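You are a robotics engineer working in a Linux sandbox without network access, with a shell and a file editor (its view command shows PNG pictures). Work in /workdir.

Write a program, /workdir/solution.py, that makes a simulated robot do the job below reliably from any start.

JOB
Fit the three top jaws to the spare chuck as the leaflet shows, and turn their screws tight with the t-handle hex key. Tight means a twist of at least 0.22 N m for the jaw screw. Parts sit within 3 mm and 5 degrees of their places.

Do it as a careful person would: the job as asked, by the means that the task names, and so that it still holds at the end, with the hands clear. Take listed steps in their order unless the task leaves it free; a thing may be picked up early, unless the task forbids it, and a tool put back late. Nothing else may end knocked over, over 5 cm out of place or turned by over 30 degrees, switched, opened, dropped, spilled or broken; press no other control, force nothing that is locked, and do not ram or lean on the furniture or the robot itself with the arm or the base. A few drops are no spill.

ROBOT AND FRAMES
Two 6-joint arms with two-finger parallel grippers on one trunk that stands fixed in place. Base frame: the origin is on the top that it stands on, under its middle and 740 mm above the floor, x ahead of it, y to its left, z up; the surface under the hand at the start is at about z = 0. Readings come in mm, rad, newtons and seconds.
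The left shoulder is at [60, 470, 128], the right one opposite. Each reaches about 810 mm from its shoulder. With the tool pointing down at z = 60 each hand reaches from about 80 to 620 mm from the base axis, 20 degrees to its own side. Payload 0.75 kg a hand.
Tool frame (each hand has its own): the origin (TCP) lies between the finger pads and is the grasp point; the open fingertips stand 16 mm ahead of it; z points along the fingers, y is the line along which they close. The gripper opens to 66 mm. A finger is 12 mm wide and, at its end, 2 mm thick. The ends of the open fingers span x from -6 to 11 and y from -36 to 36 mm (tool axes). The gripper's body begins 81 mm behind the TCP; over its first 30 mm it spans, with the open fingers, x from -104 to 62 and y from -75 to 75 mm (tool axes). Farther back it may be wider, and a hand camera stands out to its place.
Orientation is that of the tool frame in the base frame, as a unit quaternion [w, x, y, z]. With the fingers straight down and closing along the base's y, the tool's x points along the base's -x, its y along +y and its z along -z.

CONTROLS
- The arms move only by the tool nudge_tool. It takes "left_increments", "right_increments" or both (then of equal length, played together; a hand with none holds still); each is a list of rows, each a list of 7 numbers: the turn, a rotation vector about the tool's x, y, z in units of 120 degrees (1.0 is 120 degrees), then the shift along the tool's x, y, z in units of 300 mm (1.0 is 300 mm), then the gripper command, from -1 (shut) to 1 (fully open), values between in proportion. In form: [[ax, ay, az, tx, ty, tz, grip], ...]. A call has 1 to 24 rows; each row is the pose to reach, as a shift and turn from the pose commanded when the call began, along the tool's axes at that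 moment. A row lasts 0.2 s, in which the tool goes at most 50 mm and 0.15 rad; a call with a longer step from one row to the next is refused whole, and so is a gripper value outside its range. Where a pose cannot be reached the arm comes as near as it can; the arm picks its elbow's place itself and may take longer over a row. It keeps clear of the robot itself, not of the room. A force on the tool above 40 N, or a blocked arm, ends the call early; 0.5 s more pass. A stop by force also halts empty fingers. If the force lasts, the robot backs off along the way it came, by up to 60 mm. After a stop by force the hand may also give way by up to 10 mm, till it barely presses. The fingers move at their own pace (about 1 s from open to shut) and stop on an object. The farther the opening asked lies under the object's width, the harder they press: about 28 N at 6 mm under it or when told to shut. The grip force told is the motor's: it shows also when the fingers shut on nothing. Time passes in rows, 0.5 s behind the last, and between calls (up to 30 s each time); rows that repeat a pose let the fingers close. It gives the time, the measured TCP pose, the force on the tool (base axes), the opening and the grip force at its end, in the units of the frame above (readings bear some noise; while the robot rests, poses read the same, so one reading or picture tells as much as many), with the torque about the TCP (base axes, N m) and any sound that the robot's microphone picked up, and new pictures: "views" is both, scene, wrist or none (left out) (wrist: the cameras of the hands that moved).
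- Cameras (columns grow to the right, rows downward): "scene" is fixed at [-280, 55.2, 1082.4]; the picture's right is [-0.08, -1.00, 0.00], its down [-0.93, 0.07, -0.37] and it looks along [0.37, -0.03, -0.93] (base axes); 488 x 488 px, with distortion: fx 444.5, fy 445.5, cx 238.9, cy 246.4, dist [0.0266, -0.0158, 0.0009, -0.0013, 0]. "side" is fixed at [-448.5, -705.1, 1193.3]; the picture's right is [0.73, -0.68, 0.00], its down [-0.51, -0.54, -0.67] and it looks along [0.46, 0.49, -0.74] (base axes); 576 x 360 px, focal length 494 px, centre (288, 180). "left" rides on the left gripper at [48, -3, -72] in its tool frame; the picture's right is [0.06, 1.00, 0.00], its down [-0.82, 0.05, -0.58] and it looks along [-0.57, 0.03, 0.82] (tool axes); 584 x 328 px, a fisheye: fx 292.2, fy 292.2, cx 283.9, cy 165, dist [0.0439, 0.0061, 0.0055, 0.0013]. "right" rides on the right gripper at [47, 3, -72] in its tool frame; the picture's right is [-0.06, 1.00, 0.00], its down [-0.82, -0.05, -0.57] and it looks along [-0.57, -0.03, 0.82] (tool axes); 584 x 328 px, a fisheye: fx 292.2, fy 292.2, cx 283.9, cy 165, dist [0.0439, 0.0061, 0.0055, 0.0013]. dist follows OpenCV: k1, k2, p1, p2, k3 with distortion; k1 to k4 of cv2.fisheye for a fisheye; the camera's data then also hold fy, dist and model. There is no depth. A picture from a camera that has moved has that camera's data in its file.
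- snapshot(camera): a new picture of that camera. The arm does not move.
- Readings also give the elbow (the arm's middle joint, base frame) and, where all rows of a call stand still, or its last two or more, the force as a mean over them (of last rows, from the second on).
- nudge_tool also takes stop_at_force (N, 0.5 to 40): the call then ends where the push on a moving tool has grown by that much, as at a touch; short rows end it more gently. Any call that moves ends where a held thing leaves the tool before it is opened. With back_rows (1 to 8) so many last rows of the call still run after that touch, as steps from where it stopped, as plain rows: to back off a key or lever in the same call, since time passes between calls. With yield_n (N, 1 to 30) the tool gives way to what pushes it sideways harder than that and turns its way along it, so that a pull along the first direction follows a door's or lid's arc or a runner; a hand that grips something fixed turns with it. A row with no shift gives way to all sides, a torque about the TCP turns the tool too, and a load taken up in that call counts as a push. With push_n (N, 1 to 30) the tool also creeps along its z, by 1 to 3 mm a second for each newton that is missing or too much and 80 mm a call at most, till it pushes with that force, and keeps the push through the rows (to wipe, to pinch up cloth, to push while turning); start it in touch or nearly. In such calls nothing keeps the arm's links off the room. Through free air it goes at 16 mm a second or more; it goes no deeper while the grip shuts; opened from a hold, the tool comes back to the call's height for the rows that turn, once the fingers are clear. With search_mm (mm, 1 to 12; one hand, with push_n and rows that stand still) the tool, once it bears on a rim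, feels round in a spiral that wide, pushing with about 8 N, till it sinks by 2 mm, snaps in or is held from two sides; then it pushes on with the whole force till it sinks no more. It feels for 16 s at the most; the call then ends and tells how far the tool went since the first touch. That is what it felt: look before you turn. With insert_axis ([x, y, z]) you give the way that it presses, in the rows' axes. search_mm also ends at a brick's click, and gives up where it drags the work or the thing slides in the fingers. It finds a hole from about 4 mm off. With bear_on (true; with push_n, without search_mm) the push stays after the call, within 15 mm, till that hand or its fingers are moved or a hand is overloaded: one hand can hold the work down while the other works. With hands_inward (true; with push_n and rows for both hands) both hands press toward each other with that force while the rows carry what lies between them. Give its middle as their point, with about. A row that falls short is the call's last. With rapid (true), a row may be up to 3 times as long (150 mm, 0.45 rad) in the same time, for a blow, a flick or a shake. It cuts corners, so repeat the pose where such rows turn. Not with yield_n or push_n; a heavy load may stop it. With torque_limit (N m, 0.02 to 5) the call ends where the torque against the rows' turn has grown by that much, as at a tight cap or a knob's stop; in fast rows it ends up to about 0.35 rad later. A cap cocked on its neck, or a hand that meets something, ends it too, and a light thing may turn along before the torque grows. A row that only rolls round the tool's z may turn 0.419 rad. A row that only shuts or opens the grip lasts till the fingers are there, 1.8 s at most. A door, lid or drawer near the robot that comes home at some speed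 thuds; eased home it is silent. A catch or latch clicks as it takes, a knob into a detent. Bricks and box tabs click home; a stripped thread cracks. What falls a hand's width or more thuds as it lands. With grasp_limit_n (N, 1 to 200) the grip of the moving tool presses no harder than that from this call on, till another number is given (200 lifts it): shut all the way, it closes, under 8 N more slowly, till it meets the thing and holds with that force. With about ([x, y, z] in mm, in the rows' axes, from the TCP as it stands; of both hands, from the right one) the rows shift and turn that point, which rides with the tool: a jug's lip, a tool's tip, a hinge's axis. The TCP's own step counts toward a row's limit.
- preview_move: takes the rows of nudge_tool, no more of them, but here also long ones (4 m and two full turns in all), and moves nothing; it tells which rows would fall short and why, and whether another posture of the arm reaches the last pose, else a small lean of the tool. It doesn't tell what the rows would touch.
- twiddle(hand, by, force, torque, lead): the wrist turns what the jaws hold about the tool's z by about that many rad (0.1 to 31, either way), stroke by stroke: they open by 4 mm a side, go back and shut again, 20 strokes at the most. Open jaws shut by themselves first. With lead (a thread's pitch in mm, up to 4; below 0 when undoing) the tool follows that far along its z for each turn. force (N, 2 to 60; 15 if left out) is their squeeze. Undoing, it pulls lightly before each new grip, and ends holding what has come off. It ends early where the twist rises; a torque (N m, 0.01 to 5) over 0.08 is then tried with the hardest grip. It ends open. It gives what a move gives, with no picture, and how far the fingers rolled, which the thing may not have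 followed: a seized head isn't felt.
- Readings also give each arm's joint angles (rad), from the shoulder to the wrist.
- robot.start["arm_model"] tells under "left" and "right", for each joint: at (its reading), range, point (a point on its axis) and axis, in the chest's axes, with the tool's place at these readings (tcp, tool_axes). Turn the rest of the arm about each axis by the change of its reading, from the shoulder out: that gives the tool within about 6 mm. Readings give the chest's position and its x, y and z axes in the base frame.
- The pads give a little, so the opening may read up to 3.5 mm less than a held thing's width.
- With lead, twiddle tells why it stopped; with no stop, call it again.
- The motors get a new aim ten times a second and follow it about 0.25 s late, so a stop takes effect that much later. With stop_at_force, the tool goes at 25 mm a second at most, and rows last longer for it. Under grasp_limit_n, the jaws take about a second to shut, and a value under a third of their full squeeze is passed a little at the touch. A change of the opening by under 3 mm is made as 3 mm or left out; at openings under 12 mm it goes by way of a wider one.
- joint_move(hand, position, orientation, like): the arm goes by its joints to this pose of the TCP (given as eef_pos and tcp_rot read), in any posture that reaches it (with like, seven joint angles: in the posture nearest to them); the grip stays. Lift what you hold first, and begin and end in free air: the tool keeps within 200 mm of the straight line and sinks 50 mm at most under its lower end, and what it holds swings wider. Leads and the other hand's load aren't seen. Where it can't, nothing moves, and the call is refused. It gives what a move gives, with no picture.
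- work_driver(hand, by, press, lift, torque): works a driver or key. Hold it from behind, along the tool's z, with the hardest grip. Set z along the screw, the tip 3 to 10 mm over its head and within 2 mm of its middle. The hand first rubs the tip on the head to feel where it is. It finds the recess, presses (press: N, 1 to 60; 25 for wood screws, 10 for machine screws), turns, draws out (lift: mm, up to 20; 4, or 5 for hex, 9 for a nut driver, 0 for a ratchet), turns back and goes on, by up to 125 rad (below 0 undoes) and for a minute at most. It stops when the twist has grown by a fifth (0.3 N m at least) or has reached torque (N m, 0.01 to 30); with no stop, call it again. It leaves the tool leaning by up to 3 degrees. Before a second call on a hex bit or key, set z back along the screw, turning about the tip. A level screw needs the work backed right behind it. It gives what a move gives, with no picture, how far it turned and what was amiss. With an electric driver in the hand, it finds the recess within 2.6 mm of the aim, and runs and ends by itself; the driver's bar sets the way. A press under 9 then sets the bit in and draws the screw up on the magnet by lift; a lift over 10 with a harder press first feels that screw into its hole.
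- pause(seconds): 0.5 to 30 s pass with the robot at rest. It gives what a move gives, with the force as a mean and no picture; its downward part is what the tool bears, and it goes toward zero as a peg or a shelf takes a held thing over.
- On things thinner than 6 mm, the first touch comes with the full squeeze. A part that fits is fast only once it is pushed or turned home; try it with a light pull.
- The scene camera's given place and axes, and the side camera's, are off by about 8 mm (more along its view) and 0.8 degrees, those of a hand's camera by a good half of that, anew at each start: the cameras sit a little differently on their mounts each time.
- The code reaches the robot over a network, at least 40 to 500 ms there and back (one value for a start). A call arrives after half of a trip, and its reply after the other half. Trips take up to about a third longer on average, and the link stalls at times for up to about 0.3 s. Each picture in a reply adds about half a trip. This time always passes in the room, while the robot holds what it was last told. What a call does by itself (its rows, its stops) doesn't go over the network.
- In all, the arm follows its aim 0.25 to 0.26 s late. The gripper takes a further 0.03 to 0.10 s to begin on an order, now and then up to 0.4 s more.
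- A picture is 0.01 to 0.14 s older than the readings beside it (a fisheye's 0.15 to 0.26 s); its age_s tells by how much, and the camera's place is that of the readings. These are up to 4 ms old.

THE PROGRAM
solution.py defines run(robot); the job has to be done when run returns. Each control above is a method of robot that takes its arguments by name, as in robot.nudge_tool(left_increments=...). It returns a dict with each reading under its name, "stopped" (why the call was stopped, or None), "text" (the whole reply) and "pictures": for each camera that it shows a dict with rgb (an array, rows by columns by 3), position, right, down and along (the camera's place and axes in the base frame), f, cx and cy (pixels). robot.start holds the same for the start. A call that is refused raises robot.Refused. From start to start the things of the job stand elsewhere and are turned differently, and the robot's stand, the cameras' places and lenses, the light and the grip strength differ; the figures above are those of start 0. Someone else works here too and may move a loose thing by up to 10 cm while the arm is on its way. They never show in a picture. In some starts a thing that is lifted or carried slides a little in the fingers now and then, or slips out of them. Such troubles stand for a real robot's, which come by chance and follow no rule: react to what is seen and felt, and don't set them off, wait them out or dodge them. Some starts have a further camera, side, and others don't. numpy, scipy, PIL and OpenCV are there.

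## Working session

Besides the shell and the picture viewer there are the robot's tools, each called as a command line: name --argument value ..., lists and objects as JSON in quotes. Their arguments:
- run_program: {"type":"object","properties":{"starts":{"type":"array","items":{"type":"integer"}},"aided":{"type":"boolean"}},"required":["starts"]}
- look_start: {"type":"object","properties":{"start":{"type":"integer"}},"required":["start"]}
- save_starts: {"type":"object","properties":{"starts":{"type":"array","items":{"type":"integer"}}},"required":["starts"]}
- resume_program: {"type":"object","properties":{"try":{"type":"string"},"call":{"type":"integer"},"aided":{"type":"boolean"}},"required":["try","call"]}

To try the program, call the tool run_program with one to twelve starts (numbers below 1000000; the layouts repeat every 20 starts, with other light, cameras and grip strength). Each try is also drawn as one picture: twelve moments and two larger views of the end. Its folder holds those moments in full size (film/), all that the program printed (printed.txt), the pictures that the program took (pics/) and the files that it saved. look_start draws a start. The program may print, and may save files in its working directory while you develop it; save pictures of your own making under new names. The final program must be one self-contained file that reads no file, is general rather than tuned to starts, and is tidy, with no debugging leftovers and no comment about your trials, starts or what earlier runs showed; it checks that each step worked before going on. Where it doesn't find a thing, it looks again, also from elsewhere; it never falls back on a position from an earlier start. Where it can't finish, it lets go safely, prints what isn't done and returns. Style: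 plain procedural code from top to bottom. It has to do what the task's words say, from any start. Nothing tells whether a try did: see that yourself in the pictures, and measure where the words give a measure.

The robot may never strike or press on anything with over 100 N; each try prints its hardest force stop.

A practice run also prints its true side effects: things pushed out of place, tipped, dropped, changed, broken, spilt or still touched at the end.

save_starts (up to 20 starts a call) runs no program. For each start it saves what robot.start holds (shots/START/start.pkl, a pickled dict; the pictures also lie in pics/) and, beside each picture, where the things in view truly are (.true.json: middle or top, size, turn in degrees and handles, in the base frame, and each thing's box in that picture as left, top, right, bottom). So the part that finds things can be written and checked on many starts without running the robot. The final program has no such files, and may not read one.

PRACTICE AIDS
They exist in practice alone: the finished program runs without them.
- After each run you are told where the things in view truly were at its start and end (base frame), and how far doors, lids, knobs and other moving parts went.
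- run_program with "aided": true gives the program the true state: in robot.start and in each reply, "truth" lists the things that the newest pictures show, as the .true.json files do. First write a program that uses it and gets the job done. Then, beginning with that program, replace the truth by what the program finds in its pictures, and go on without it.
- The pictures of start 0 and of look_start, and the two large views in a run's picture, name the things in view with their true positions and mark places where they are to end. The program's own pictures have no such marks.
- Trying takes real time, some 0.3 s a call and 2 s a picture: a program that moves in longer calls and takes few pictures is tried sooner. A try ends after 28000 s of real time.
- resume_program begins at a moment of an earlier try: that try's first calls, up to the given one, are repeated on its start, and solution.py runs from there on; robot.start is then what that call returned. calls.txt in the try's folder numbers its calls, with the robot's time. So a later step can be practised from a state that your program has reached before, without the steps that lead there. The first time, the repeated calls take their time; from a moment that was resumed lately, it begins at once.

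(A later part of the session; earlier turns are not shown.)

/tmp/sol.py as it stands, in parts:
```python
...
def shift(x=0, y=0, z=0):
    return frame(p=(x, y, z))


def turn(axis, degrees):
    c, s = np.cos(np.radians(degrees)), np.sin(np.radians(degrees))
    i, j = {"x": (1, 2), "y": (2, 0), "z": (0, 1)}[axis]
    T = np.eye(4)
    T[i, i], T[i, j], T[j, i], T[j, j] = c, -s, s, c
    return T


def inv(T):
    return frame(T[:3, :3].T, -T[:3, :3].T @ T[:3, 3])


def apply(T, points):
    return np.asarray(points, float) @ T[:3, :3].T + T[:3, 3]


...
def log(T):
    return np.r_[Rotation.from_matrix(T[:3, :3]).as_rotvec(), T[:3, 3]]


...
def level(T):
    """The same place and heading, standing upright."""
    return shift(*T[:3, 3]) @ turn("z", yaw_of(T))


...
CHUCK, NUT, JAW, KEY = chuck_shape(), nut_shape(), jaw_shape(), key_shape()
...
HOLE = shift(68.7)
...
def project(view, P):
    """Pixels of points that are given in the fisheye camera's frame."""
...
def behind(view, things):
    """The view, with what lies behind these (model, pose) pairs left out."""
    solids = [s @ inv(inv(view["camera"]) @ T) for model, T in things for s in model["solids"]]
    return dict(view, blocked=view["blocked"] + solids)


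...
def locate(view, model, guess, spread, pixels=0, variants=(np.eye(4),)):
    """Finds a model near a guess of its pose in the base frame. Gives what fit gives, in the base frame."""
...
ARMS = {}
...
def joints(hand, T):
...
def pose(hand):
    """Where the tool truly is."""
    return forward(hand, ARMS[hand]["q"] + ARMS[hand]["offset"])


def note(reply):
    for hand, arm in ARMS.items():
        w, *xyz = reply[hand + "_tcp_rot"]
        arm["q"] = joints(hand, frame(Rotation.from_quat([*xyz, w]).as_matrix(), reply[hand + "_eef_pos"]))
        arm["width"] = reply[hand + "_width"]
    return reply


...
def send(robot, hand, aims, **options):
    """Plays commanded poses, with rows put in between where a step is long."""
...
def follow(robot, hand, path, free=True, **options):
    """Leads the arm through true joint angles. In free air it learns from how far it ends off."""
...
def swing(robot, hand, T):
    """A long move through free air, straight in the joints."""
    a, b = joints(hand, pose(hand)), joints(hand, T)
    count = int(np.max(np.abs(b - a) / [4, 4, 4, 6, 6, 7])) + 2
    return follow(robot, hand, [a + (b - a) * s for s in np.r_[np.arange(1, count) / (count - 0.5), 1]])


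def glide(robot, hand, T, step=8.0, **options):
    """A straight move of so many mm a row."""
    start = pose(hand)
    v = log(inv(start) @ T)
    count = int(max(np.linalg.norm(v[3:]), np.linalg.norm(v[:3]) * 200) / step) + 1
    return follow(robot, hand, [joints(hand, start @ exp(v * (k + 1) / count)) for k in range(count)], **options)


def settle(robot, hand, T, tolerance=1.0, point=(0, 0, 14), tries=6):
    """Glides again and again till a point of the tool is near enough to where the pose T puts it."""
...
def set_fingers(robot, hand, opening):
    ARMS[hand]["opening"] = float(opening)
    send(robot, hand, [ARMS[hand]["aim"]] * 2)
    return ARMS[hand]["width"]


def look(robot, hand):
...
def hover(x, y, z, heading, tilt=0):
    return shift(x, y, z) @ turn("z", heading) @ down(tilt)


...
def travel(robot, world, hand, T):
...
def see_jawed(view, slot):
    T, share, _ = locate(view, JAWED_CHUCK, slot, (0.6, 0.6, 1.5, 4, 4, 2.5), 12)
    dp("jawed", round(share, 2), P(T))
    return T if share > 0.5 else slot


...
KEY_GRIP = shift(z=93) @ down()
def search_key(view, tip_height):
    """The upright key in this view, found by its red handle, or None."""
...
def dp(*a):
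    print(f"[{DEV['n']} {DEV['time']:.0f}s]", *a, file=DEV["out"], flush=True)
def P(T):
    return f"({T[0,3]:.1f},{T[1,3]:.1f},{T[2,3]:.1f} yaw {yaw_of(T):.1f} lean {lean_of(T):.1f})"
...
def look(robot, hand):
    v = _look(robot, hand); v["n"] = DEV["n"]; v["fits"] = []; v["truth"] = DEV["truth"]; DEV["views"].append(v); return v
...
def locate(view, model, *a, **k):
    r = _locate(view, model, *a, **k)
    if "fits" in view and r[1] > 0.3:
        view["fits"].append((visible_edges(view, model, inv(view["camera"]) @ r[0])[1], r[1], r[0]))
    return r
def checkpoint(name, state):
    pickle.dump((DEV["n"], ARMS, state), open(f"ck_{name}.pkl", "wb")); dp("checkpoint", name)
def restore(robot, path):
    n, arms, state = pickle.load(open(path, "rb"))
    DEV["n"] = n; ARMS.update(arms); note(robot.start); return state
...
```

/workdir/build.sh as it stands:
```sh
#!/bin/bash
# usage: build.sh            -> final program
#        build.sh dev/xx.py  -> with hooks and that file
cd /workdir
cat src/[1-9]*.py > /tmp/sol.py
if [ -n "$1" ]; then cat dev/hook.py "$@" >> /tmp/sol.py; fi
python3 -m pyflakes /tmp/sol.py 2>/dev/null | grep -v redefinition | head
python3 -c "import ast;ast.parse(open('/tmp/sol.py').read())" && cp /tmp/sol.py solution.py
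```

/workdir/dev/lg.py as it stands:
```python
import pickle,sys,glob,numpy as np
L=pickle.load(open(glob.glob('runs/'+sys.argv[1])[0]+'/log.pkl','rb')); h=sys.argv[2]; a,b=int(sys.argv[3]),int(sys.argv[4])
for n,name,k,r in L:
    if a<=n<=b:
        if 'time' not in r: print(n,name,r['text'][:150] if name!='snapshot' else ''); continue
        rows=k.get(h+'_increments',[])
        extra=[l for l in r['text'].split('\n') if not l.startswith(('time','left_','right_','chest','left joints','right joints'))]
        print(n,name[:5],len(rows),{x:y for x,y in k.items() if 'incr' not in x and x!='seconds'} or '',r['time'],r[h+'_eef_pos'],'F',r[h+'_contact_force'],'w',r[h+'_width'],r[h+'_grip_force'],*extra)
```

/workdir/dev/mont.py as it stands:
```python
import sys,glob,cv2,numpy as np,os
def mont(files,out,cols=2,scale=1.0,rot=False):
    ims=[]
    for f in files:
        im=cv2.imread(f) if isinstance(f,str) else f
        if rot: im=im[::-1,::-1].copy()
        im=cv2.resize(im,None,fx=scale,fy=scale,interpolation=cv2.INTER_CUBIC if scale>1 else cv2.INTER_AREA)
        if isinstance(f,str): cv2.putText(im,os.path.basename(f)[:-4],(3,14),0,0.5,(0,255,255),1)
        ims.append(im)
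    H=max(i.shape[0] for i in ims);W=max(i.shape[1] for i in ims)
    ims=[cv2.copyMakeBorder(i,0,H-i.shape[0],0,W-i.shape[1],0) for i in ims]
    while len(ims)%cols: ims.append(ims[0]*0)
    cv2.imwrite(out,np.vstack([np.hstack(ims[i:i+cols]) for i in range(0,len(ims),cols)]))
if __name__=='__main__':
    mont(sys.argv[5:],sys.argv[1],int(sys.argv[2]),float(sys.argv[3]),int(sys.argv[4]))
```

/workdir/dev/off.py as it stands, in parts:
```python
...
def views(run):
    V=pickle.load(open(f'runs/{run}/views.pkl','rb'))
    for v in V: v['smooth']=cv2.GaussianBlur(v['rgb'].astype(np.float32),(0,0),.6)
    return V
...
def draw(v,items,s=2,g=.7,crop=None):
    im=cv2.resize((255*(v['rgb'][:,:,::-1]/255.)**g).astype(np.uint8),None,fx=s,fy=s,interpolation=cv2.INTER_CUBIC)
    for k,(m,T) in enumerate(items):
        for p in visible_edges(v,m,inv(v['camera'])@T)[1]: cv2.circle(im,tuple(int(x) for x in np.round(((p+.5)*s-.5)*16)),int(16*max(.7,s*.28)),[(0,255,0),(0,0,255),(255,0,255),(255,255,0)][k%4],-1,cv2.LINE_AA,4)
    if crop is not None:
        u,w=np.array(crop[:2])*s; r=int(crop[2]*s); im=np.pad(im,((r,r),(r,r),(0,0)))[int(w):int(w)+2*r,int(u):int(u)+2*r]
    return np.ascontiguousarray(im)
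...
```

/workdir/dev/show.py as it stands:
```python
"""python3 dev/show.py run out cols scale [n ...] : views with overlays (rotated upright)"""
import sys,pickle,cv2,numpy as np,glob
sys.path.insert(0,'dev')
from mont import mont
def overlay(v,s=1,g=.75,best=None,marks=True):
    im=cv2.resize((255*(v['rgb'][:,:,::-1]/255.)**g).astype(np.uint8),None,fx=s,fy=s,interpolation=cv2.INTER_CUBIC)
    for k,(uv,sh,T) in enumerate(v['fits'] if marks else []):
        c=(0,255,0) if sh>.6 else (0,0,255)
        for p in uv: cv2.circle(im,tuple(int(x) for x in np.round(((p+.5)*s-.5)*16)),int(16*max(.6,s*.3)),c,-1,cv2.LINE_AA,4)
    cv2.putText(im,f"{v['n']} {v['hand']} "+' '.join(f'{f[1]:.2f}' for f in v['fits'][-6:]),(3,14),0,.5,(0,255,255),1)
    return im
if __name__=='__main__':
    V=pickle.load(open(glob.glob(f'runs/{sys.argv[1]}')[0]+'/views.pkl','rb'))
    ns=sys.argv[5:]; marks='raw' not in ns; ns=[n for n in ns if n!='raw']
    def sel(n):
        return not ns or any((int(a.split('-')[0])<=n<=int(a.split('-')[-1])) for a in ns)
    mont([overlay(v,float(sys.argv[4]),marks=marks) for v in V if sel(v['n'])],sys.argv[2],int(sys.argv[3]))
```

```bash
cd /workdir && cat runs/019_start8/dev.txt | cut -c1-200; python3 - <<'E'
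exec(open('dev/off.py').read())
V=views('019_start8')
T=shift(195,-60,112)
ims=[draw(v,[],s=5,crop=(*project(v,apply(inv(v['camera']),T[:3,3])),45)) for v in V]
mont(ims+[draw(V[-1],[],s=.77)],'v/a.png',3)
E
```

```text
[520 744s] tip (-0.1,0.3,40.0 yaw -89.5 lean 0.6)
[523 748s] tip (-0.3,-0.3,35.7 yaw -90.1 lean 0.1)
[526 752s] tip (0.2,1.2,29.6 yaw -90.2 lean 0.6) [0.1, 1.0, 6.5]
[529 754s] tip (0.5,1.9,29.5 yaw -99.7 lean 0.8) [-0.3, 0.9, 11.9] [-0.13, 0.08, 0.05]
[530 756s] tip (0.7,1.7,29.4 yaw -109.6 lean 0.8) [-0.4, -0.2, 10.9] [-0.09, 0.04, 0.05]
[531 757s] tip (0.8,1.7,29.3 yaw -119.8 lean 0.9) [-0.6, -0.7, 9.5] [-0.1, 0.06, 0.0]
[532 759s] tip (0.7,1.2,29.2 yaw -129.8 lean 0.7) [-0.2, -0.6, 6.1] [0.23, -0.1, 0.03]
[533 760s] tip (0.8,0.4,26.0 yaw -139.6 lean 0.4) [0.6, 1.0, 1.9] [-0.08, 0.02, 0.0]
[534 762s] tip (0.7,-0.1,25.2 yaw -149.9 lean 0.2) [0.3, 0.9, 0.8] [0.09, 0.01, 0.01]
[535 763s] tip (1.3,-0.4,24.9 yaw -159.9 lean 0.3) [-0.5, -4.4, -1.1] [0.23, -0.08, 0.05]
[536 765s] tip (1.4,-0.3,24.6 yaw -169.9 lean 0.3) [0.2, -0.9, 3.0] [-0.24, -0.02, 0.04]
[537 766s] tip (1.3,-0.2,24.4 yaw -179.6 lean 0.3) [0.4, -1.3, 5.5] [-0.26, -0.06, 0.0]
```

View /workdir/v/a.png

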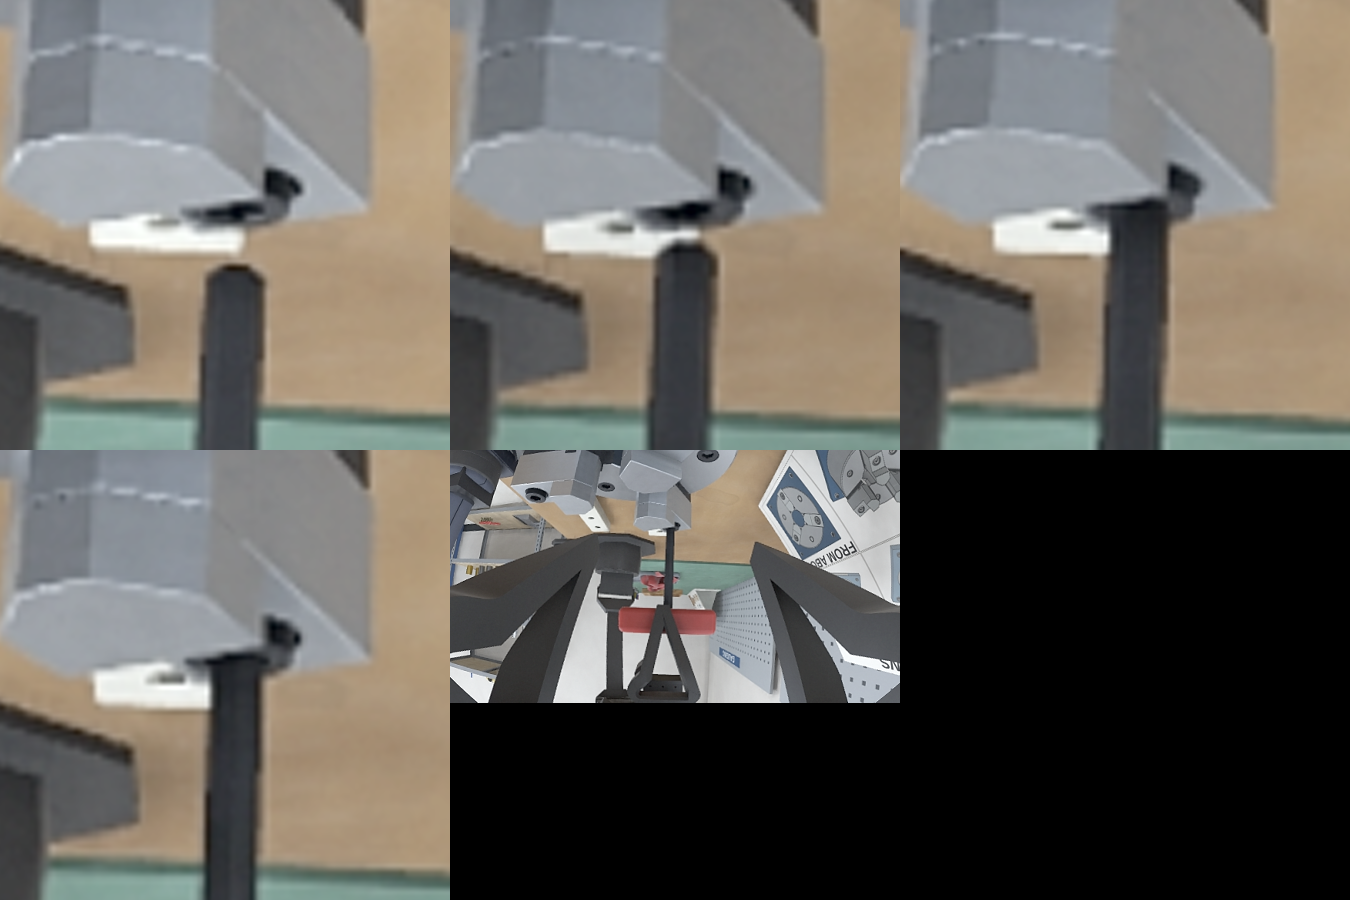

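```bash
cd /workdir && python3 -c "
import pickle
s=pickle.load(open('shots/0/start.pkl','rb'))
for j in s['arm_model']['right']['joints'] if 'joints' in s['arm_model']['right'] else s['arm_model']['right']: print(j)
" | cut -c1-200; cat > dev/r7.py <<'E'
def main(robot):
    world = restore(robot, "/workdir/runs/018_start8/ck_aimed.pkl")
    hand, arm = "right", ARMS["right"]
    seen = shift(159.9, 0.6, 79.7) @ turn("z", -59.3)
    hole = shift(*(seen @ HOLE)[:3, 3])
    arm["load"] = shift(-1.2, 0, 92.4) @ turn("x", 180)
    def tip(): return inv(hole) @ pose(hand) @ arm["load"]
    def tool(x, y, z, a): return hole @ shift(x, y, z) @ turn("z", a) @ inv(arm["load"])
    def rep(r, t=""): dp(t, P(tip()), round(arm["q"][5], 1), r["right_contact_force"], r["right_wrist_torque"], r["right_width"], r["right_grip_force"], np.round(joints(hand, arm["aim"]) - arm["q"], 2).tolist())
    settle(robot, hand, tool(0, 0, 36, -90), 0.7, arm["load"][:3, 3])
    glide(robot, hand, tool(0, 0, 22, -90), step=2, free=False)
    a = -90
    def spin(by, z, rate=7, **o):
        nonlocal a
        n = int(abs(by) / rate) + 1
        r = follow(robot, hand, [joints(hand, tool(0, 0, z, a + by * (k + 1) / n)) for k in range(n)], free=False, **o)
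        a += by
        return r
    rep(spin(-90, 20, 4), "in")
    base = arm["aim"]
    for d in ((12, 0), (6, 0), (-12, 0), (-6, 0), (0, 0), (0, 12), (0, 6), (0, -12), (0, -6), (0, 0)):
        send(robot, hand, [shift(*d) @ base]); rep(note(robot.pause(seconds=0.5)), str(d))
    rep(spin(arm["q"][5] - 150, 20))
    for stroke in range(9):
        z = tip()[2, 3]
        rep(glide(robot, hand, tool(0, 0, z + 12, a), step=3, free=False), "up")
        rep(spin(300, z + 12), "back")
        rep(glide(robot, hand, tool(0, 0, z - 5, a), step=2, free=False), "down")
        for k in range(5):
            r = spin(-60, z - 5, 3, torque_limit=0.25); rep(r)
            if r["stopped"]: checkpoint("tight", world); return
E
./build.sh dev/r7.py
```

```text
at
range
point
axis
slides
tcp
tool_axes
```

resume_program --try "018_start8" --call 516

```text
start 8: the program ran to its end; ended at 929 s after 61 calls; force stops 0; side effects: jaw key is still touched; picture: runs/020_start8/film.png
truly, at the start (base frame, mm): t-nut middle [15.0, 172.0, 9.0], turned 12.0 degrees; top jaw middle [185.0, 137.0, 20.0], turned 33.0 degrees; t-nut middle [4.0, 232.0, 9.0], turned -18.0 degrees; top jaw middle [177.0, 238.0, 20.0], turned -30.0 degrees; t-nut middle [55.0, 306.0, 9.0], turned -3.0 degrees; top jaw middle [248.0, 365.0, 20.0], turned -26.0 degrees; jaw screw middle [50.0, -195.0, 21.0], turned -90.0 degrees; jaw screw middle [50.0, -240.0, 21.0], turned -90.0 degrees; jaw screw middle [50.0, -285.0, 21.0], turned -90.0 degrees; t-handle hex key middle [180.0, -250.0, 57.0], turned -90.0 degrees
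truly, at the end (base frame, mm): top jaw middle [188.0, 46.0, 98.0], turned 60.0 degrees; top jaw middle [187.0, -46.0, 98.0], turned -61.0 degrees; top jaw middle [107.0, 1.0, 98.0], turned -179.0 degrees; jaw screw middle [90.0, 0.0, 95.0], turned -91.0 degrees; jaw screw middle [195.0, -60.0, 91.0], turned -113.0 degrees; jaw screw middle [195.0, 60.0, 95.0], turned -104.0 degrees; t-handle hex key middle [195.0, -59.0, 154.0], turned -120.0 degrees; leaflet middle [411.0, 35.0, 133.0], turned -82.0 degrees
calls 577 time 929 cpu 0
```

```bash
cd /workdir && cat runs/020_start8/dev.txt | cut -c1-220;  python3 -c "
import pickle
s=pickle.load(open('shots/0/start.pkl','rb'))
print(s['arm_model']['right']['range'])"
```

```text
[521 748s] in (3.6,1.9,28.6 yaw -179.6 lean 1.3) 69.2 [-0.5, -4.6, 8.1] [-0.04, -0.1, 0.04] 17.0 23.9 [0.27, 0.65, -0.22, 0.25, -0.04, 0.53]
[523 750s] (12, 0) (10.9,3.4,27.7 yaw -179.7 lean 1.1) 68.3 [-2.1, -3.3, 6.6] [-0.14, 0.13, -0.02] 17.3 24.0 [-0.2, 0.45, -0.09, -0.04, -0.2, -0.05]
[525 752s] (6, 0) (11.2,4.3,27.7 yaw -179.9 lean 1.4) 68.6 [2.4, 2.8, 16.2] [-0.19, 0.14, -0.01] 17.3 23.6 [0.46, 0.17, 0.31, 0.09, -0.01, 0.38]
[527 754s] (-12, 0) (-9.0,4.5,24.6 yaw -179.8 lean 0.7) 71.0 [1.1, 4.2, 11.5] [-0.18, -0.01, -0.01] 17.3 23.6 [0.21, -0.45, 0.62, 0.07, -0.32, 0.25]
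[529 756s] (-6, 0) (-9.3,4.7,24.5 yaw -179.6 lean 0.7) 70.7 [-1.8, 1.5, 8.2] [-0.03, 0.04, -0.03] 17.3 24.1 [-0.42, -0.06, 0.04, -0.18, -0.12, -0.16]
[531 758s] (0, 0) (-5.0,3.8,24.8 yaw -179.5 lean 0.8) 69.9 [-3.4, -3.6, 3.1] [0.02, 0.13, -0.01] 17.0 24.2 [-0.51, 0.31, -0.44, -0.32, 0.06, -0.14]
[533 760s] (0, 12) (-1.5,12.1,23.9 yaw -179.7 lean 0.4) 70.0 [-2.3, -8.6, 3.4] [-0.24, 0.15, -0.04] 17.3 24.2 [-0.01, 0.51, -0.92, -0.22, 0.03, 0.12]
[535 762s] (0, 6) (-1.6,11.3,23.7 yaw -179.7 lean 0.6) 70.1 [-0.3, 3.7, 13.4] [-0.28, 0.14, -0.07] 17.3 23.8 [-0.25, -0.38, 0.35, -0.14, -0.22, -0.11]
[537 764s] (0, -12) (-2.7,-4.7,22.3 yaw -179.5 lean 0.6) 69.3 [0.1, 5.1, 10.6] [0.01, 0.1, -0.01] 17.0 24.0 [-0.41, -0.73, 0.56, -0.25, -0.12, -0.04]
[539 767s] (0, -6) (-1.5,-4.0,22.4 yaw -179.6 lean 0.5) 69.4 [-2.5, -5.2, 1.7] [0.05, 0.04, -0.02] 17.0 23.8 [-0.14, 0.14, -0.66, -0.1, 0.16, 0.1]
[541 769s] (0, 0) (0.3,1.1,22.6 yaw -179.7 lean 0.4) 69.5 [-2.7, -6.5, 0.9] [-0.06, 0.05, -0.02] 17.0 23.9 [0.1, 0.1, -0.56, -0.07, 0.01, 0.23]
[542 772s]  (0.2,0.1,19.5 yaw 99.7 lean 0.3) 149.9 [-1.6, -4.4, -3.9] [0.14, 0.0, 0.03] 15.6 24.3 [-0.06, -0.39, -0.45, 0.09, -0.04, 0.23]
[543 774s] up (0.5,0.1,29.7 yaw 99.6 lean 0.2) 149.9 [0.5, -0.3, -3.7] [0.14, -0.02, 0.03] 15.6 24.3 [0.05, -2.34, -0.73, -0.01, 0.25, 0.25]
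[545 784s] back (1.5,-0.1,31.4 yaw 39.3 lean 0.2) -149.9 [-1.3, -5.5, -4.1] [0.1, -0.01, 0.03] 15.6 24.3 [0.19, -0.31, -0.48, 0.05, 0.01, -0.38]
[546 787s] down (1.1,0.3,16.3 yaw 39.6 lean 0.1) -150.3 [2.2, 4.8, 1.5] [-0.09, 0.0, -0.02] 15.6 23.8 [0.3, -1.81, 0.19, 0.11, -0.37, -0.05]
[547 792s]  (0.7,0.2,16.4 yaw -20.2 lean 0.2) -90.4 [1.1, -0.3, -3.6] [0.15, -0.05, 0.03] 15.6 23.7 [0.13, -1.89, -0.02, 0.11, -0.2, 0.35]
[548 797s]  (0.8,0.4,15.7 yaw -80.1 lean 0.2) -30.5 [1.9, 1.1, -1.8] [0.12, -0.08, 0.03] 15.4 24.1 [0.23, -1.93, -0.1, 0.16, -0.08, 0.46]
[549 802s]  (1.0,0.1,15.3 yaw -140.1 lean 0.2) 29.6 [-0.7, -2.3, 0.8] [-0.13, -0.06, 0.05] 15.4 23.5 [0.34, -0.31, -0.41, 0.04, 0.1, 0.53]
[550 807s]  (-0.1,0.1,15.0 yaw 159.7 lean 0.2) 90.1 [-0.3, -3.5, -1.1] [0.03, -0.02, 0.04] 15.4 23.5 [0.12, -0.22, -0.49, 0.13, -0.05, 0.12]
[551 813s]  (0.3,0.5,14.5 yaw 99.7 lean 0.1) 149.8 [-1.3, -2.6, 0.0] [-0.06, 0.07, 0.0] 15.4 23.9 [0.02, -0.15, -0.68, -0.03, 0.08, 0.36]
[552 815s] up (0.4,-0.4,25.3 yaw 99.6 lean 0.2) 149.9 [1.7, 1.9, -0.7] [-0.03, 0.04, 0.01] 15.4 24.6 [0.18, -2.2, -0.77, -0.16, 0.19, 0.23]
[554 825s] back (1.3,-1.1,26.3 yaw 39.2 lean 0.4) -149.8 [-2.0, -5.2, -3.4] [0.12, 0.0, 0.0] 15.4 24.0 [0.11, -0.29, -0.51, 0.04, -0.15, -0.49]
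[555 828s] down (1.4,2.5,14.1 yaw 39.6 lean 0.7) -150.1 [1.5, 4.0, 10.9] [-0.14, 0.04, 0.06] 15.1 23.4 [0.07, -0.76, 0.49, 0.25, -0.28, -0.24]
[556 833s]  (3.1,1.0,13.5 yaw -20.4 lean 0.7) -90.5 [2.4, 4.9, 2.4] [-0.02, 0.01, 0.01] 15.1 24.1 [0.23, -1.67, 0.06, 0.15, -0.03, 0.45]
[557 838s]  (1.6,0.4,13.0 yaw -80.3 lean 0.5) -30.3 [2.1, 3.9, 2.4] [-0.14, 0.01, 0.01] 15.1 24.2 [0.26, -1.73, 0.06, 0.24, -0.19, 0.3]
[558 844s]  (0.2,1.9,12.4 yaw -140.1 lean 0.5) 29.8 [0.6, 0.2, 7.8] [-0.18, 0.01, -0.02] 14.9 24.1 [0.14, 0.12, -0.09, 0.08, -0.05, 0.41]
[559 849s]  (0.2,1.1,12.2 yaw 160.1 lean 0.2) 89.6 [-0.7, -3.3, 1.1] [0.02, -0.14, 0.03] 14.9 24.3 [0.15, -0.03, -0.34, 0.11, -0.05, 0.59]
[560 854s]  (1.3,1.5,11.5 yaw 99.6 lean 0.2) 149.9 [-2.5, -6.1, 0.8] [0.08, 0.0, 0.06] 14.9 24.3 [0.12, -0.26, -0.15, 0.01, -0.24, 0.24]
[561 856s] up (-0.4,0.2,22.6 yaw 99.6 lean 0.2) 150.1 [0.9, -0.6, -3.1] [0.12, -0.01, 0.01] 14.9 24.4 [0.19, -2.29, -0.62, -0.09, 0.1, 0.08]
[563 866s] back (1.0,-0.5,23.1 yaw 39.4 lean 0.3) -150.1 [-0.7, -1.9, 0.0] [-0.14, 0.03, 0.0] 14.9 23.9 [0.15, -0.37, -0.46, -0.05, -0.11, -0.26]
[564 869s] down (1.8,1.7,11.1 yaw 39.6 lean 0.6) -150.2 [1.2, 4.7, 8.2] [-0.14, 0.04, 0.0] 14.6 24.1 [0.29, -1.19, 0.41, 0.12, -0.32, -0.11]
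[565 875s]  (2.1,1.0,9.8 yaw -20.3 lean 0.7) -90.3 [3.8, 5.4, 3.3] [-0.1, -0.11, 0.03] 14.6 24.0 [0.09, -1.7, -0.02, 0.4, -0.0, 0.23]
[566 882s]  (1.9,-0.2,9.6 yaw -80.4 lean 0.4) -30.3 [1.7, 2.4, 1.6] [-0.11, 0.01, 0.03] 14.6 23.8 [0.35, -1.73, -0.02, 0.2, -0.16, 0.28]
[567 887s]  (2.2,0.2,9.1 yaw -140.0 lean 0.4) 29.4 [0.2, -2.4, 5.7] [-0.18, -0.09, 0.02] 14.6 24.3 [0.41, 0.23, -0.31, 0.15, -0.02, 0.75]
[568 892s]  (0.8,-1.7,9.0 yaw 160.0 lean 0.1) 89.6 [-1.4, -7.0, 1.1] [-0.28, 0.0, 0.06] 14.4 23.5 [0.32, 0.23, -0.77, 0.15, -0.1, 0.62]
[569 897s]  (-0.2,0.2,8.4 yaw 102.6 lean 0.1) 147.0 [-0.6, -5.7, -1.3] [-0.04, -0.02, 0.68] 16.3 24.0 [0.01, -0.02, -0.51, 0.09, -0.21, 3.11]
[570 899s] up (-1.6,-3.3,8.7 yaw 102.1 lean 1.6) 147.6 [-1.2, -4.6, -26.4] [0.03, -0.08, 0.67] 16.8 23.7 [-0.14, -2.39, -1.61, 0.11, 0.5, 2.54]
[572 909s] back (0.8,0.5,20.7 yaw 39.0 lean 0.1) -149.6 [0.0, -3.5, -1.5] [0.13, 0.03, -0.01] 14.4 24.2 [0.12, -0.29, -0.43, 0.09, 0.03, -0.67]
[573 912s] down (2.0,6.0,14.0 yaw 39.5 lean 1.7) -150.0 [1.2, 2.9, 18.3] [-0.12, 0.01, -0.05] 14.2 23.7 [0.18, 0.52, 1.01, 0.04, -0.24, -0.28]
[574 916s]  (1.7,3.1,12.1 yaw -20.0 lean 1.4) -90.7 [1.9, 3.3, 2.5] [0.13, -0.1, 0.02] 14.2 23.9 [0.16, -1.2, 0.28, 0.0, -0.04, 0.59]
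[575 922s]  (0.6,1.8,10.2 yaw -77.7 lean 1.1) -32.6 [2.0, 1.8, 0.3] [-0.03, -0.04, 0.7] 16.1 23.9 [0.02, -1.24, -0.03, 0.27, -0.01, 2.63]
[576 927s]  (2.1,1.0,8.8 yaw -133.6 lean 1.0) 23.5 [1.6, -4.5, 5.6] [0.0, -0.15, 1.65] 26.9 24.2 [-0.02, 0.48, -0.13, 0.74, 0.12, 6.65]
[577 929s]   STOP nudge_tool stopped in row 9 (right hand): the arm was blocked; the commanded pose is now the measured one
[577 929s]  (2.5,-0.3,8.6 yaw -144.5 lean 1.0) 34.5 [0.3, -3.9, 0.6] [0.0, -0.07, 0.75] 26.4 23.8 [0.0, 0.0, -0.0, 0.0, 0.0, 0.0]
[577 929s] checkpoint tight
[[-3.05433, 3.05433], [-1.81514, 1.22173], [0.0, 0.0], [0.03491, 3.10669], [-3.05433, 3.05433], [-1.8326, 2.19911], [-3.05433, 3.05433]]
```

```bash
cd /workdir && python3 dev/lg.py 020_start8 right 567 577 | cut -c1-300; grep -il "crack" runs/020_start8/*.txt; python3 - <<'E'
import pickle,numpy as np
L=pickle.load(open('runs/020_start8/log.pkl','rb'))
np.set_printoptions(precision=4,suppress=True,linewidth=200)
for n,name,k,r in L:
    if n==576: print(np.array(k['right_increments'])[[0,1,2,-1]]); print(r.keys())
E
```

```text
567 nudge 22 {'torque_limit': 0.25} 886.6 [199.3, -61.6, 182.7] F [0.2, -2.4, 5.7] w 14.6 24.3
568 nudge 22 {'torque_limit': 0.25} 891.7 [198.0, -61.7, 182.6] F [-1.4, -7.0, 1.1] w 14.4 23.5
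569 nudge 22 {'torque_limit': 0.25} 896.8 [197.9, -59.1, 182.0] F [-0.6, -5.7, -1.3] w 16.3 24.0
570 nudge 6  898.6 [197.3, -60.2, 182.3] F [-1.2, -4.6, -26.4] w 16.8 23.7
571 nudge 24  904.1 [198.3, -60.7, 193.4] F [1.6, 6.5, 1.5] w 14.4 23.8
572 nudge 20  908.8 [200.1, -59.2, 194.3] F [0.0, -3.5, -1.5] w 14.4 24.2
573 nudge 10  911.5 [200.5, -56.3, 187.6] F [1.2, 2.9, 18.3] w 14.2 23.7
574 nudge 22 {'torque_limit': 0.25} 916.5 [200.5, -59.9, 185.7] F [1.9, 3.3, 2.5] w 14.2 23.9
575 nudge 22 {'torque_limit': 0.25} 921.6 [198.3, -61.3, 183.8] F [2.0, 1.8, 0.3] w 16.1 23.9
576 nudge 22 {'torque_limit': 0.25} 926.7 [198.3, -61.1, 182.5] F [1.6, -4.5, 5.6] w 26.9 24.2
577 nudge 23 {'torque_limit': 0.25} 929.1 [198.4, -61.5, 182.3] F [0.3, -3.9, 0.6] w 26.4 23.8 stops so far: 1 stopped in row 9 (right hand): the arm was blocked; the commanded pose is now the measured one
[[-0.0037  0.0094 -0.0213 -0.001  -0.0045  0.0273 -1.    ]
 [-0.0095  0.0162  0.0254  0.0004 -0.004   0.0498 -1.    ]
 [-0.0089  0.016   0.0491  0.0003 -0.0036  0.0483 -1.    ]
 [-0.0007  0.0178  0.4996 -0.0073  0.0029  0.0458 -1.    ]]
dict_keys(['stopped', 'text', 'time', 'left_eef_pos', 'left_tcp_rot', 'left_contact_force', 'left_wrist_torque', 'left_width', 'left_grip_force', 'left_joint angles', 'left_elbow', 'right_eef_pos', 'right_tcp_rot', 'right_contact_force', 'right_wrist_torque', 'right_width', 'right_grip_force', 'right_joint angles', 'right_elbow', "right joints allow a turn about the tool's z of", 'chest position', 'chest axes'])
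```

```bash
cd /workdir && ls runs/020_start8/film; tail -3 runs/020_start8/calls.txt | cut -c1-300
```

```text
00_736s.png
01_736s.png
02_779s.png
03_779s.png
04_825s.png
05_825s.png
06_869s.png
07_869s.png
08_917s.png
09_917s.png
10_929s.png
11_929s.png
575 921.6 s nudge_tool
576 926.7 s nudge_tool
577 929.1 s nudge_tool
```

```bash
cd /workdir && cat > dev/r7.py <<'E'
def main(robot):
    world = restore(robot, "/workdir/runs/017_start8/ck_screw2.pkl")
    hand, arm = "right", ARMS["right"]
    y0 = world["chuck"][1, 3]
    glide(robot, "right", shift(z=70) @ pose("right"))
    arm["opening"] = 45
    swing(robot, "right", hover(150, y0 - 240, 190, 190, 0))
    key = search_key(look(robot, "right"), 6)
    key = min((key, key @ turn("z", 180)), key=lambda T: abs(joints(hand, T @ KEY_GRIP)[5]))
    travel(robot, world, hand, level(key) @ shift(25, 0, 50) @ KEY_GRIP)
    for back, height in ((15, 25), (0, 10)):
        key, share, _ = locate(look(robot, hand), KEY, key, (1, 1, 5, 10, 10, 2), 20)
        glide(robot, hand, key @ shift(back, 0, height) @ KEY_GRIP, step=6)
    for d in (10, 5, 0, -5, -10, -20, -30, -15):
        settle(robot, hand, key @ shift(z=d) @ KEY_GRIP, 0.7, (0, 0, 0))
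        T, share, _ = locate(look(robot, hand), KEY, key, (0.3, 0.3, 2, 3, 3, 1))
        arm["load"] = inv(pose(hand)) @ key
        dp("depth", d, "width", set_fingers(robot, hand, 0), P(inv(arm["load"])), round(share, 2), P(inv(key) @ T))
        if d != -15: set_fingers(robot, hand, 32)
    glide(robot, hand, shift(z=60) @ pose(hand), step=4)
    global TRAVEL_HEIGHT
    TRAVEL_HEIGHT = 225
    seen = world["slots"][1]["pose"]
    def tip(): return inv(shift(*(seen @ HOLE)[:3, 3])) @ pose(hand) @ arm["load"]
    def tool(x, y, z, a): return shift(*(seen @ HOLE)[:3, 3]) @ shift(x, y, z) @ turn("z", a) @ inv(arm["load"])
    def rep(r, t=""): dp(t, P(tip()), round(arm["q"][5], 1), r["right_contact_force"], r["right_wrist_torque"], r["right_width"], np.round(joints(hand, arm["aim"]) - arm["q"], 2).tolist())
    a = 40
    travel(robot, world, hand, tool(0, 0, 50, -90))
    seen = see_jawed(behind(look(robot, hand), [(KEY, pose(hand) @ arm["load"])]), seen)
    swing(robot, hand, tool(0, 0, 42, a))
    settle(robot, hand, tool(0, 0, 37, a), 0.9, arm["load"][:3, 3])
    checkpoint("aimed", world)
    z = 26
    for stroke in range(6):
        rep(glide(robot, hand, tool(0, 0, z - 2, a), step=2, free=False), "down")
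        for k in range(3):
            base = arm["aim"]
            r = send(robot, hand, [base @ shift(z=0.4 * i / 24) @ turn("z", 100 * i / 24) for i in range(1, 25)], torque_limit=0.2); rep(r)
            if r["stopped"]: break
        if r["stopped"]: break
        z -= 1.1
        rep(glide(robot, hand, tool(0, 0, z + 12, a - 300), step=3, free=False), "up")
        base = arm["aim"]
        rep(send(robot, hand, [base @ turn("z", -300 * i / 3) for i in range(1, 4)]), "back")
    rep(note(robot.pause(seconds=1)), "pause")
    checkpoint("tight", world)
    for k in range(6):
        r = send(robot, hand, [arm["aim"] @ turn("z", 1.5)]); rep(r, "more")
        if r["right_wrist_torque"][2] > 0.45: break
    for k in range(12):
        r = send(robot, hand, [arm["aim"] @ turn("z", -1.5)]); rep(r, "less")
        if r["right_wrist_torque"][2] < 0.02: break
    look(robot, hand)
    set_fingers(robot, hand, 24); look(robot, hand)
    set_fingers(robot, hand, 50); look(robot, hand)
    glide(robot, hand, shift(z=60) @ pose(hand), step=4); look(robot, hand)
    robot.pause(seconds=20); look(robot, hand)
E
./build.sh dev/r7.py
```

```text
(no output)
```

resume_program --try "017_start8" --call 481

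```text
start 8: the program ran to its end; ended at 933 s after 120 calls; force stops 0; side effects: none; picture: runs/021_start8/film.png
truly, at the start (base frame, mm): t-nut middle [15.0, 172.0, 9.0], turned 12.0 degrees; top jaw middle [185.0, 137.0, 20.0], turned 33.0 degrees; t-nut middle [4.0, 232.0, 9.0], turned -18.0 degrees; top jaw middle [177.0, 238.0, 20.0], turned -30.0 degrees; t-nut middle [55.0, 306.0, 9.0], turned -3.0 degrees; top jaw middle [248.0, 365.0, 20.0], turned -26.0 degrees; jaw screw middle [50.0, -195.0, 21.0], turned -90.0 degrees; jaw screw middle [50.0, -240.0, 21.0], turned -90.0 degrees; jaw screw middle [50.0, -285.0, 21.0], turned -90.0 degrees; t-handle hex key middle [180.0, -250.0, 57.0], turned -90.0 degrees
truly, at the end (base frame, mm): top jaw middle [188.0, 46.0, 98.0], turned 60.0 degrees; top jaw middle [187.0, -46.0, 98.0], turned -61.0 degrees; top jaw middle [107.0, 1.0, 98.0], turned -179.0 degrees; jaw screw middle [90.0, 0.0, 95.0], turned -91.0 degrees; jaw screw middle [194.0, -60.0, 91.0], turned -57.0 degrees; jaw screw middle [195.0, 60.0, 95.0], turned -104.0 degrees; t-handle hex key middle [194.0, -60.0, 151.0], turned 120.0 degrees; leaflet middle [411.0, 35.0, 133.0], turned -82.0 degrees
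calls 601 time 932 cpu 1
```

```bash
cd /workdir && cat runs/021_start8/dev.txt | cut -c1-200; python3 dev/show.py 021_start8 v/a.png 3 0.8 535-700
```

```text
[485 698s] key? 0.7 (180.1,-245.5,6.0 yaw -91.4 lean 0.0) (179.6,-249.4,8.2 yaw -89.3 lean 0.7)
[499 715s] depth 10 width 17.0 (-0.2,-0.0,102.9 yaw 0.1 lean 179.7) 0.89 (-2.5,0.0,0.6 yaw 0.2 lean 0.0)
[509 725s] depth 5 width 17.0 (0.1,0.7,98.1 yaw -0.1 lean 179.8) 0.89 (-2.8,-0.1,0.6 yaw -0.0 lean 0.0)
[514 730s] depth 0 width 17.0 (0.6,0.2,92.9 yaw -0.1 lean 179.9) 0.88 (-2.8,-0.0,0.8 yaw 0.0 lean 0.0)
[519 736s] depth -5 width 17.0 (0.0,-0.2,87.7 yaw 0.0 lean 179.9) 0.89 (-2.8,-0.0,0.8 yaw 0.0 lean 0.0)
[524 741s] depth -10 width 14.6 (0.2,-0.2,82.7 yaw 0.2 lean 179.9) 0.88 (-2.8,0.0,0.9 yaw 0.0 lean 0.0)
[529 746s] depth -20 width 12.7 (-0.3,-0.1,73.0 yaw 0.1 lean 179.8) 0.84 (-2.8,-0.7,1.4 yaw -0.1 lean 0.0)
[536 754s] depth -30 width 10.8 (-0.2,0.4,62.9 yaw 0.2 lean 179.9) 0.87 (-1.6,-0.7,1.0 yaw -0.2 lean 0.0)
[542 760s] depth -15 width 13.9 (-0.5,0.3,78.6 yaw 0.1 lean 179.7) 0.86 (-3.6,-0.1,0.9 yaw -0.2 lean 0.0)
[549 772s] jawed 0.71 (160.2,0.4,79.1 yaw -59.4 lean 0.0)
[552 780s] checkpoint aimed
[553 782s] down (1.4,3.2,30.2 yaw 40.0 lean 1.2) -150.6 [1.4, 4.3, 15.0] [-0.06, 0.09, -0.02] 13.9 [-0.06, 0.29, 0.56, 0.13, -0.06, -0.11]
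[554 788s]  (2.1,-1.5,23.5 yaw -59.9 lean 0.3) -51.0 [0.1, -1.8, 5.6] [-0.03, 0.02, 0.03] 13.9 [0.21, -0.13, -0.02, 0.16, -0.04, 0.3]
[555 793s]  (-1.8,-1.1,23.2 yaw -159.8 lean 0.6) 49.2 [-1.3, -3.0, 3.4] [0.0, 0.04, 0.02] 13.9 [-0.04, -0.18, 0.06, 0.0, -0.34, 0.14]
[556 798s]  (-1.4,1.0,22.9 yaw 100.5 lean 0.6) 148.8 [0.7, 1.8, 5.5] [-0.13, 0.07, 0.03] 13.9 [0.03, -0.25, 0.18, -0.26, -0.25, 0.51]
[557 800s] up (-0.0,-1.2,34.5 yaw 100.0 lean 0.4) 149.3 [0.3, 0.4, -2.9] [0.12, 0.0, 0.01] 13.9 [0.37, -2.3, -0.82, -0.4, 0.18, 0.38]
[559 810s] back (1.0,0.3,39.8 yaw 39.4 lean 0.6) -150.0 [0.7, 3.1, -0.3] [-0.03, -0.07, 0.0] 13.9 [0.17, -1.97, -0.28, -0.14, 0.01, -0.38]
[560 812s] down (-0.3,1.5,27.0 yaw 39.9 lean 0.4) -150.5 [1.2, 1.0, 11.9] [-0.13, 0.08, -0.06] 13.9 [0.03, -0.09, 0.73, 0.05, -0.66, -0.23]
[561 818s]  (0.4,-0.1,26.6 yaw -59.6 lean 0.3) -51.0 [1.1, 1.5, 12.0] [-0.06, 0.02, 0.02] 13.9 [0.15, 0.12, 0.43, 0.11, -0.38, 0.33]
[562 823s]  (-0.5,0.8,25.9 yaw -159.6 lean 0.2) 48.9 [1.2, 1.9, 12.6] [-0.01, 0.01, 0.0] 13.9 [0.14, 0.15, 0.33, 0.12, -0.2, 0.37]
[563 829s]  (0.2,1.0,25.6 yaw 100.2 lean 0.5) 149.0 [0.8, -1.6, 8.8] [-0.01, 0.0, 0.0] 13.9 [0.24, 0.08, 0.44, 0.0, -0.46, 0.28]
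[564 830s] up (0.8,-0.1,33.7 yaw 99.8 lean 0.1) 149.5 [-1.2, -5.1, -2.8] [0.15, -0.05, 0.04] 13.9 [0.31, -0.43, -0.61, -0.21, 0.25, 0.14]
[566 839s] back (0.8,-0.6,34.3 yaw 39.5 lean 0.4) -150.0 [-1.3, -2.6, -2.7] [0.05, 0.0, -0.02] 13.9 [0.12, -0.51, -0.39, -0.05, -0.04, -0.34]
[567 842s] down (0.7,2.2,25.2 yaw 39.8 lean 0.6) -150.2 [1.4, 3.6, 14.6] [-0.13, 0.05, -0.01] 13.7 [-0.11, -0.1, 0.6, 0.32, -0.31, -0.44]
[568 848s]  (1.9,-0.1,24.5 yaw -59.7 lean 0.4) -51.0 [1.7, 1.2, 13.3] [-0.12, -0.06, 0.04] 13.9 [0.19, -0.01, 0.42, 0.22, -0.27, 0.33]
[569 853s]  (-0.3,0.6,23.7 yaw -159.6 lean 0.2) 48.9 [0.4, 1.0, 9.6] [0.02, -0.01, 0.03] 13.7 [0.14, 0.0, 0.33, 0.08, -0.21, 0.43]
[570 859s]  (0.9,1.7,22.7 yaw 100.5 lean 0.6) 148.8 [-0.1, -0.1, 8.8] [0.0, -0.03, 0.05] 13.7 [0.2, -0.01, 0.23, 0.05, -0.04, 0.54]
[571 860s] up (0.5,-1.2,32.9 yaw 99.8 lean 0.3) 149.6 [-1.9, -2.4, -2.8] [0.12, 0.03, 0.02] 13.7 [0.28, -1.13, -0.69, -0.15, 0.08, 0.1]
[573 870s] back (0.1,-0.2,35.7 yaw 39.7 lean 0.3) -150.1 [-0.4, -2.5, -2.3] [0.04, -0.03, 0.01] 13.7 [0.04, -1.06, -0.27, -0.1, -0.16, -0.26]
[574 872s] down (1.7,2.3,24.0 yaw 39.9 lean 0.7) -150.7 [1.0, 3.3, 12.9] [-0.1, 0.09, -0.04] 13.7 [0.05, -0.05, 0.52, 0.09, -0.16, -0.03]
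[575 878s]  (2.8,-1.4,21.8 yaw -59.9 lean 0.3) -51.1 [1.0, -1.9, 5.1] [0.16, -0.05, 0.04] 13.2 [0.29, -0.07, 0.2, 0.18, -0.21, 0.36]
[576 883s]  (0.2,-0.4,21.2 yaw -159.7 lean 0.3) 48.9 [0.3, 0.1, 11.7] [-0.15, 0.1, 0.07] 13.2 [0.17, -0.01, 0.08, 0.04, -0.1, 0.44]
[577 888s]   STOP nudge_tool stopped in row 20 (right hand): the torque grew by the amount asked; the commanded pose is now the measured one
[577 888s]  (0.2,-0.1,20.3 yaw 123.3 lean 0.5) 125.8 [-0.6, -1.7, -1.4] [0.02, -0.07, -0.01] 13.2 [0.0, 0.0, -0.0, -0.0, 0.0, 0.0]
[578 890s] pause (0.2,-0.0,20.3 yaw 123.3 lean 0.5) 125.8 [-0.6, -2.3, -0.5] [0.06, -0.02, 0.0] 13.2 [-0.0, -0.02, 0.03, -0.0, -0.01, -0.0]
[578 890s] checkpoint tight
[579 890s] more (0.4,0.0,20.3 yaw 122.0 lean 0.4) 127.1 [-0.1, 0.0, -0.1] [-0.06, 0.11, 0.04] 13.2 [-0.06, 0.03, -0.05, 0.12, 0.09, 0.15]
[580 891s] more (0.3,-0.1,20.3 yaw 121.9 lean 0.4) 127.3 [-0.1, -1.5, -2.0] [0.06, -0.09, 0.27] 13.2 [-0.05, -0.05, 0.07, 0.1, -0.06, 1.51]
[581 892s] more (0.5,0.4,20.3 yaw 120.6 lean 0.2) 128.7 [0.6, 1.1, 2.8] [-0.18, -0.04, 0.39] 13.2 [-0.14, 0.03, -0.05, 0.25, 0.15, 1.62]
[582 893s] more (0.5,0.3,20.3 yaw 119.4 lean 0.3) 129.8 [0.1, 0.4, -0.5] [0.09, -0.11, 0.41] 13.2 [-0.14, 0.01, -0.02, 0.24, 0.12, 1.94]
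[583 894s] more (0.4,0.3,20.3 yaw 117.7 lean 0.3) 131.5 [0.7, -0.6, -0.2] [0.09, -0.1, 0.43] 13.2 [-0.15, -0.0, -0.0, 0.23, 0.09, 1.74]
[584 895s] more (0.3,0.4,20.3 yaw 116.3 lean 0.4) 132.9 [1.3, -0.2, -1.0] [0.1, -0.15, 0.46] 13.2 [-0.09, -0.0, 0.0, 0.11, 0.08, 1.87]
[585 896s] less (0.3,0.4,20.2 yaw 116.4 lean 0.4) 132.8 [0.8, 1.2, 0.5] [0.02, -0.11, 0.21] 13.2 [-0.09, -0.0, -0.02, 0.11, 0.11, 0.53]
[586 897s] less (0.3,-0.0,20.2 yaw 117.2 lean 0.3) 132.1 [0.2, -1.8, -2.8] [0.1, -0.07, 0.06] 13.2 [-0.15, 0.05, -0.1, 0.23, 0.12, -0.27]
[587 898s] less (0.2,-0.6,20.3 yaw 118.3 lean 0.4) 130.9 [-0.5, -2.3, -2.6] [0.14, -0.02, 0.01] 13.2 [-0.1, -0.02, 0.02, 0.19, -0.13, -0.63]
```

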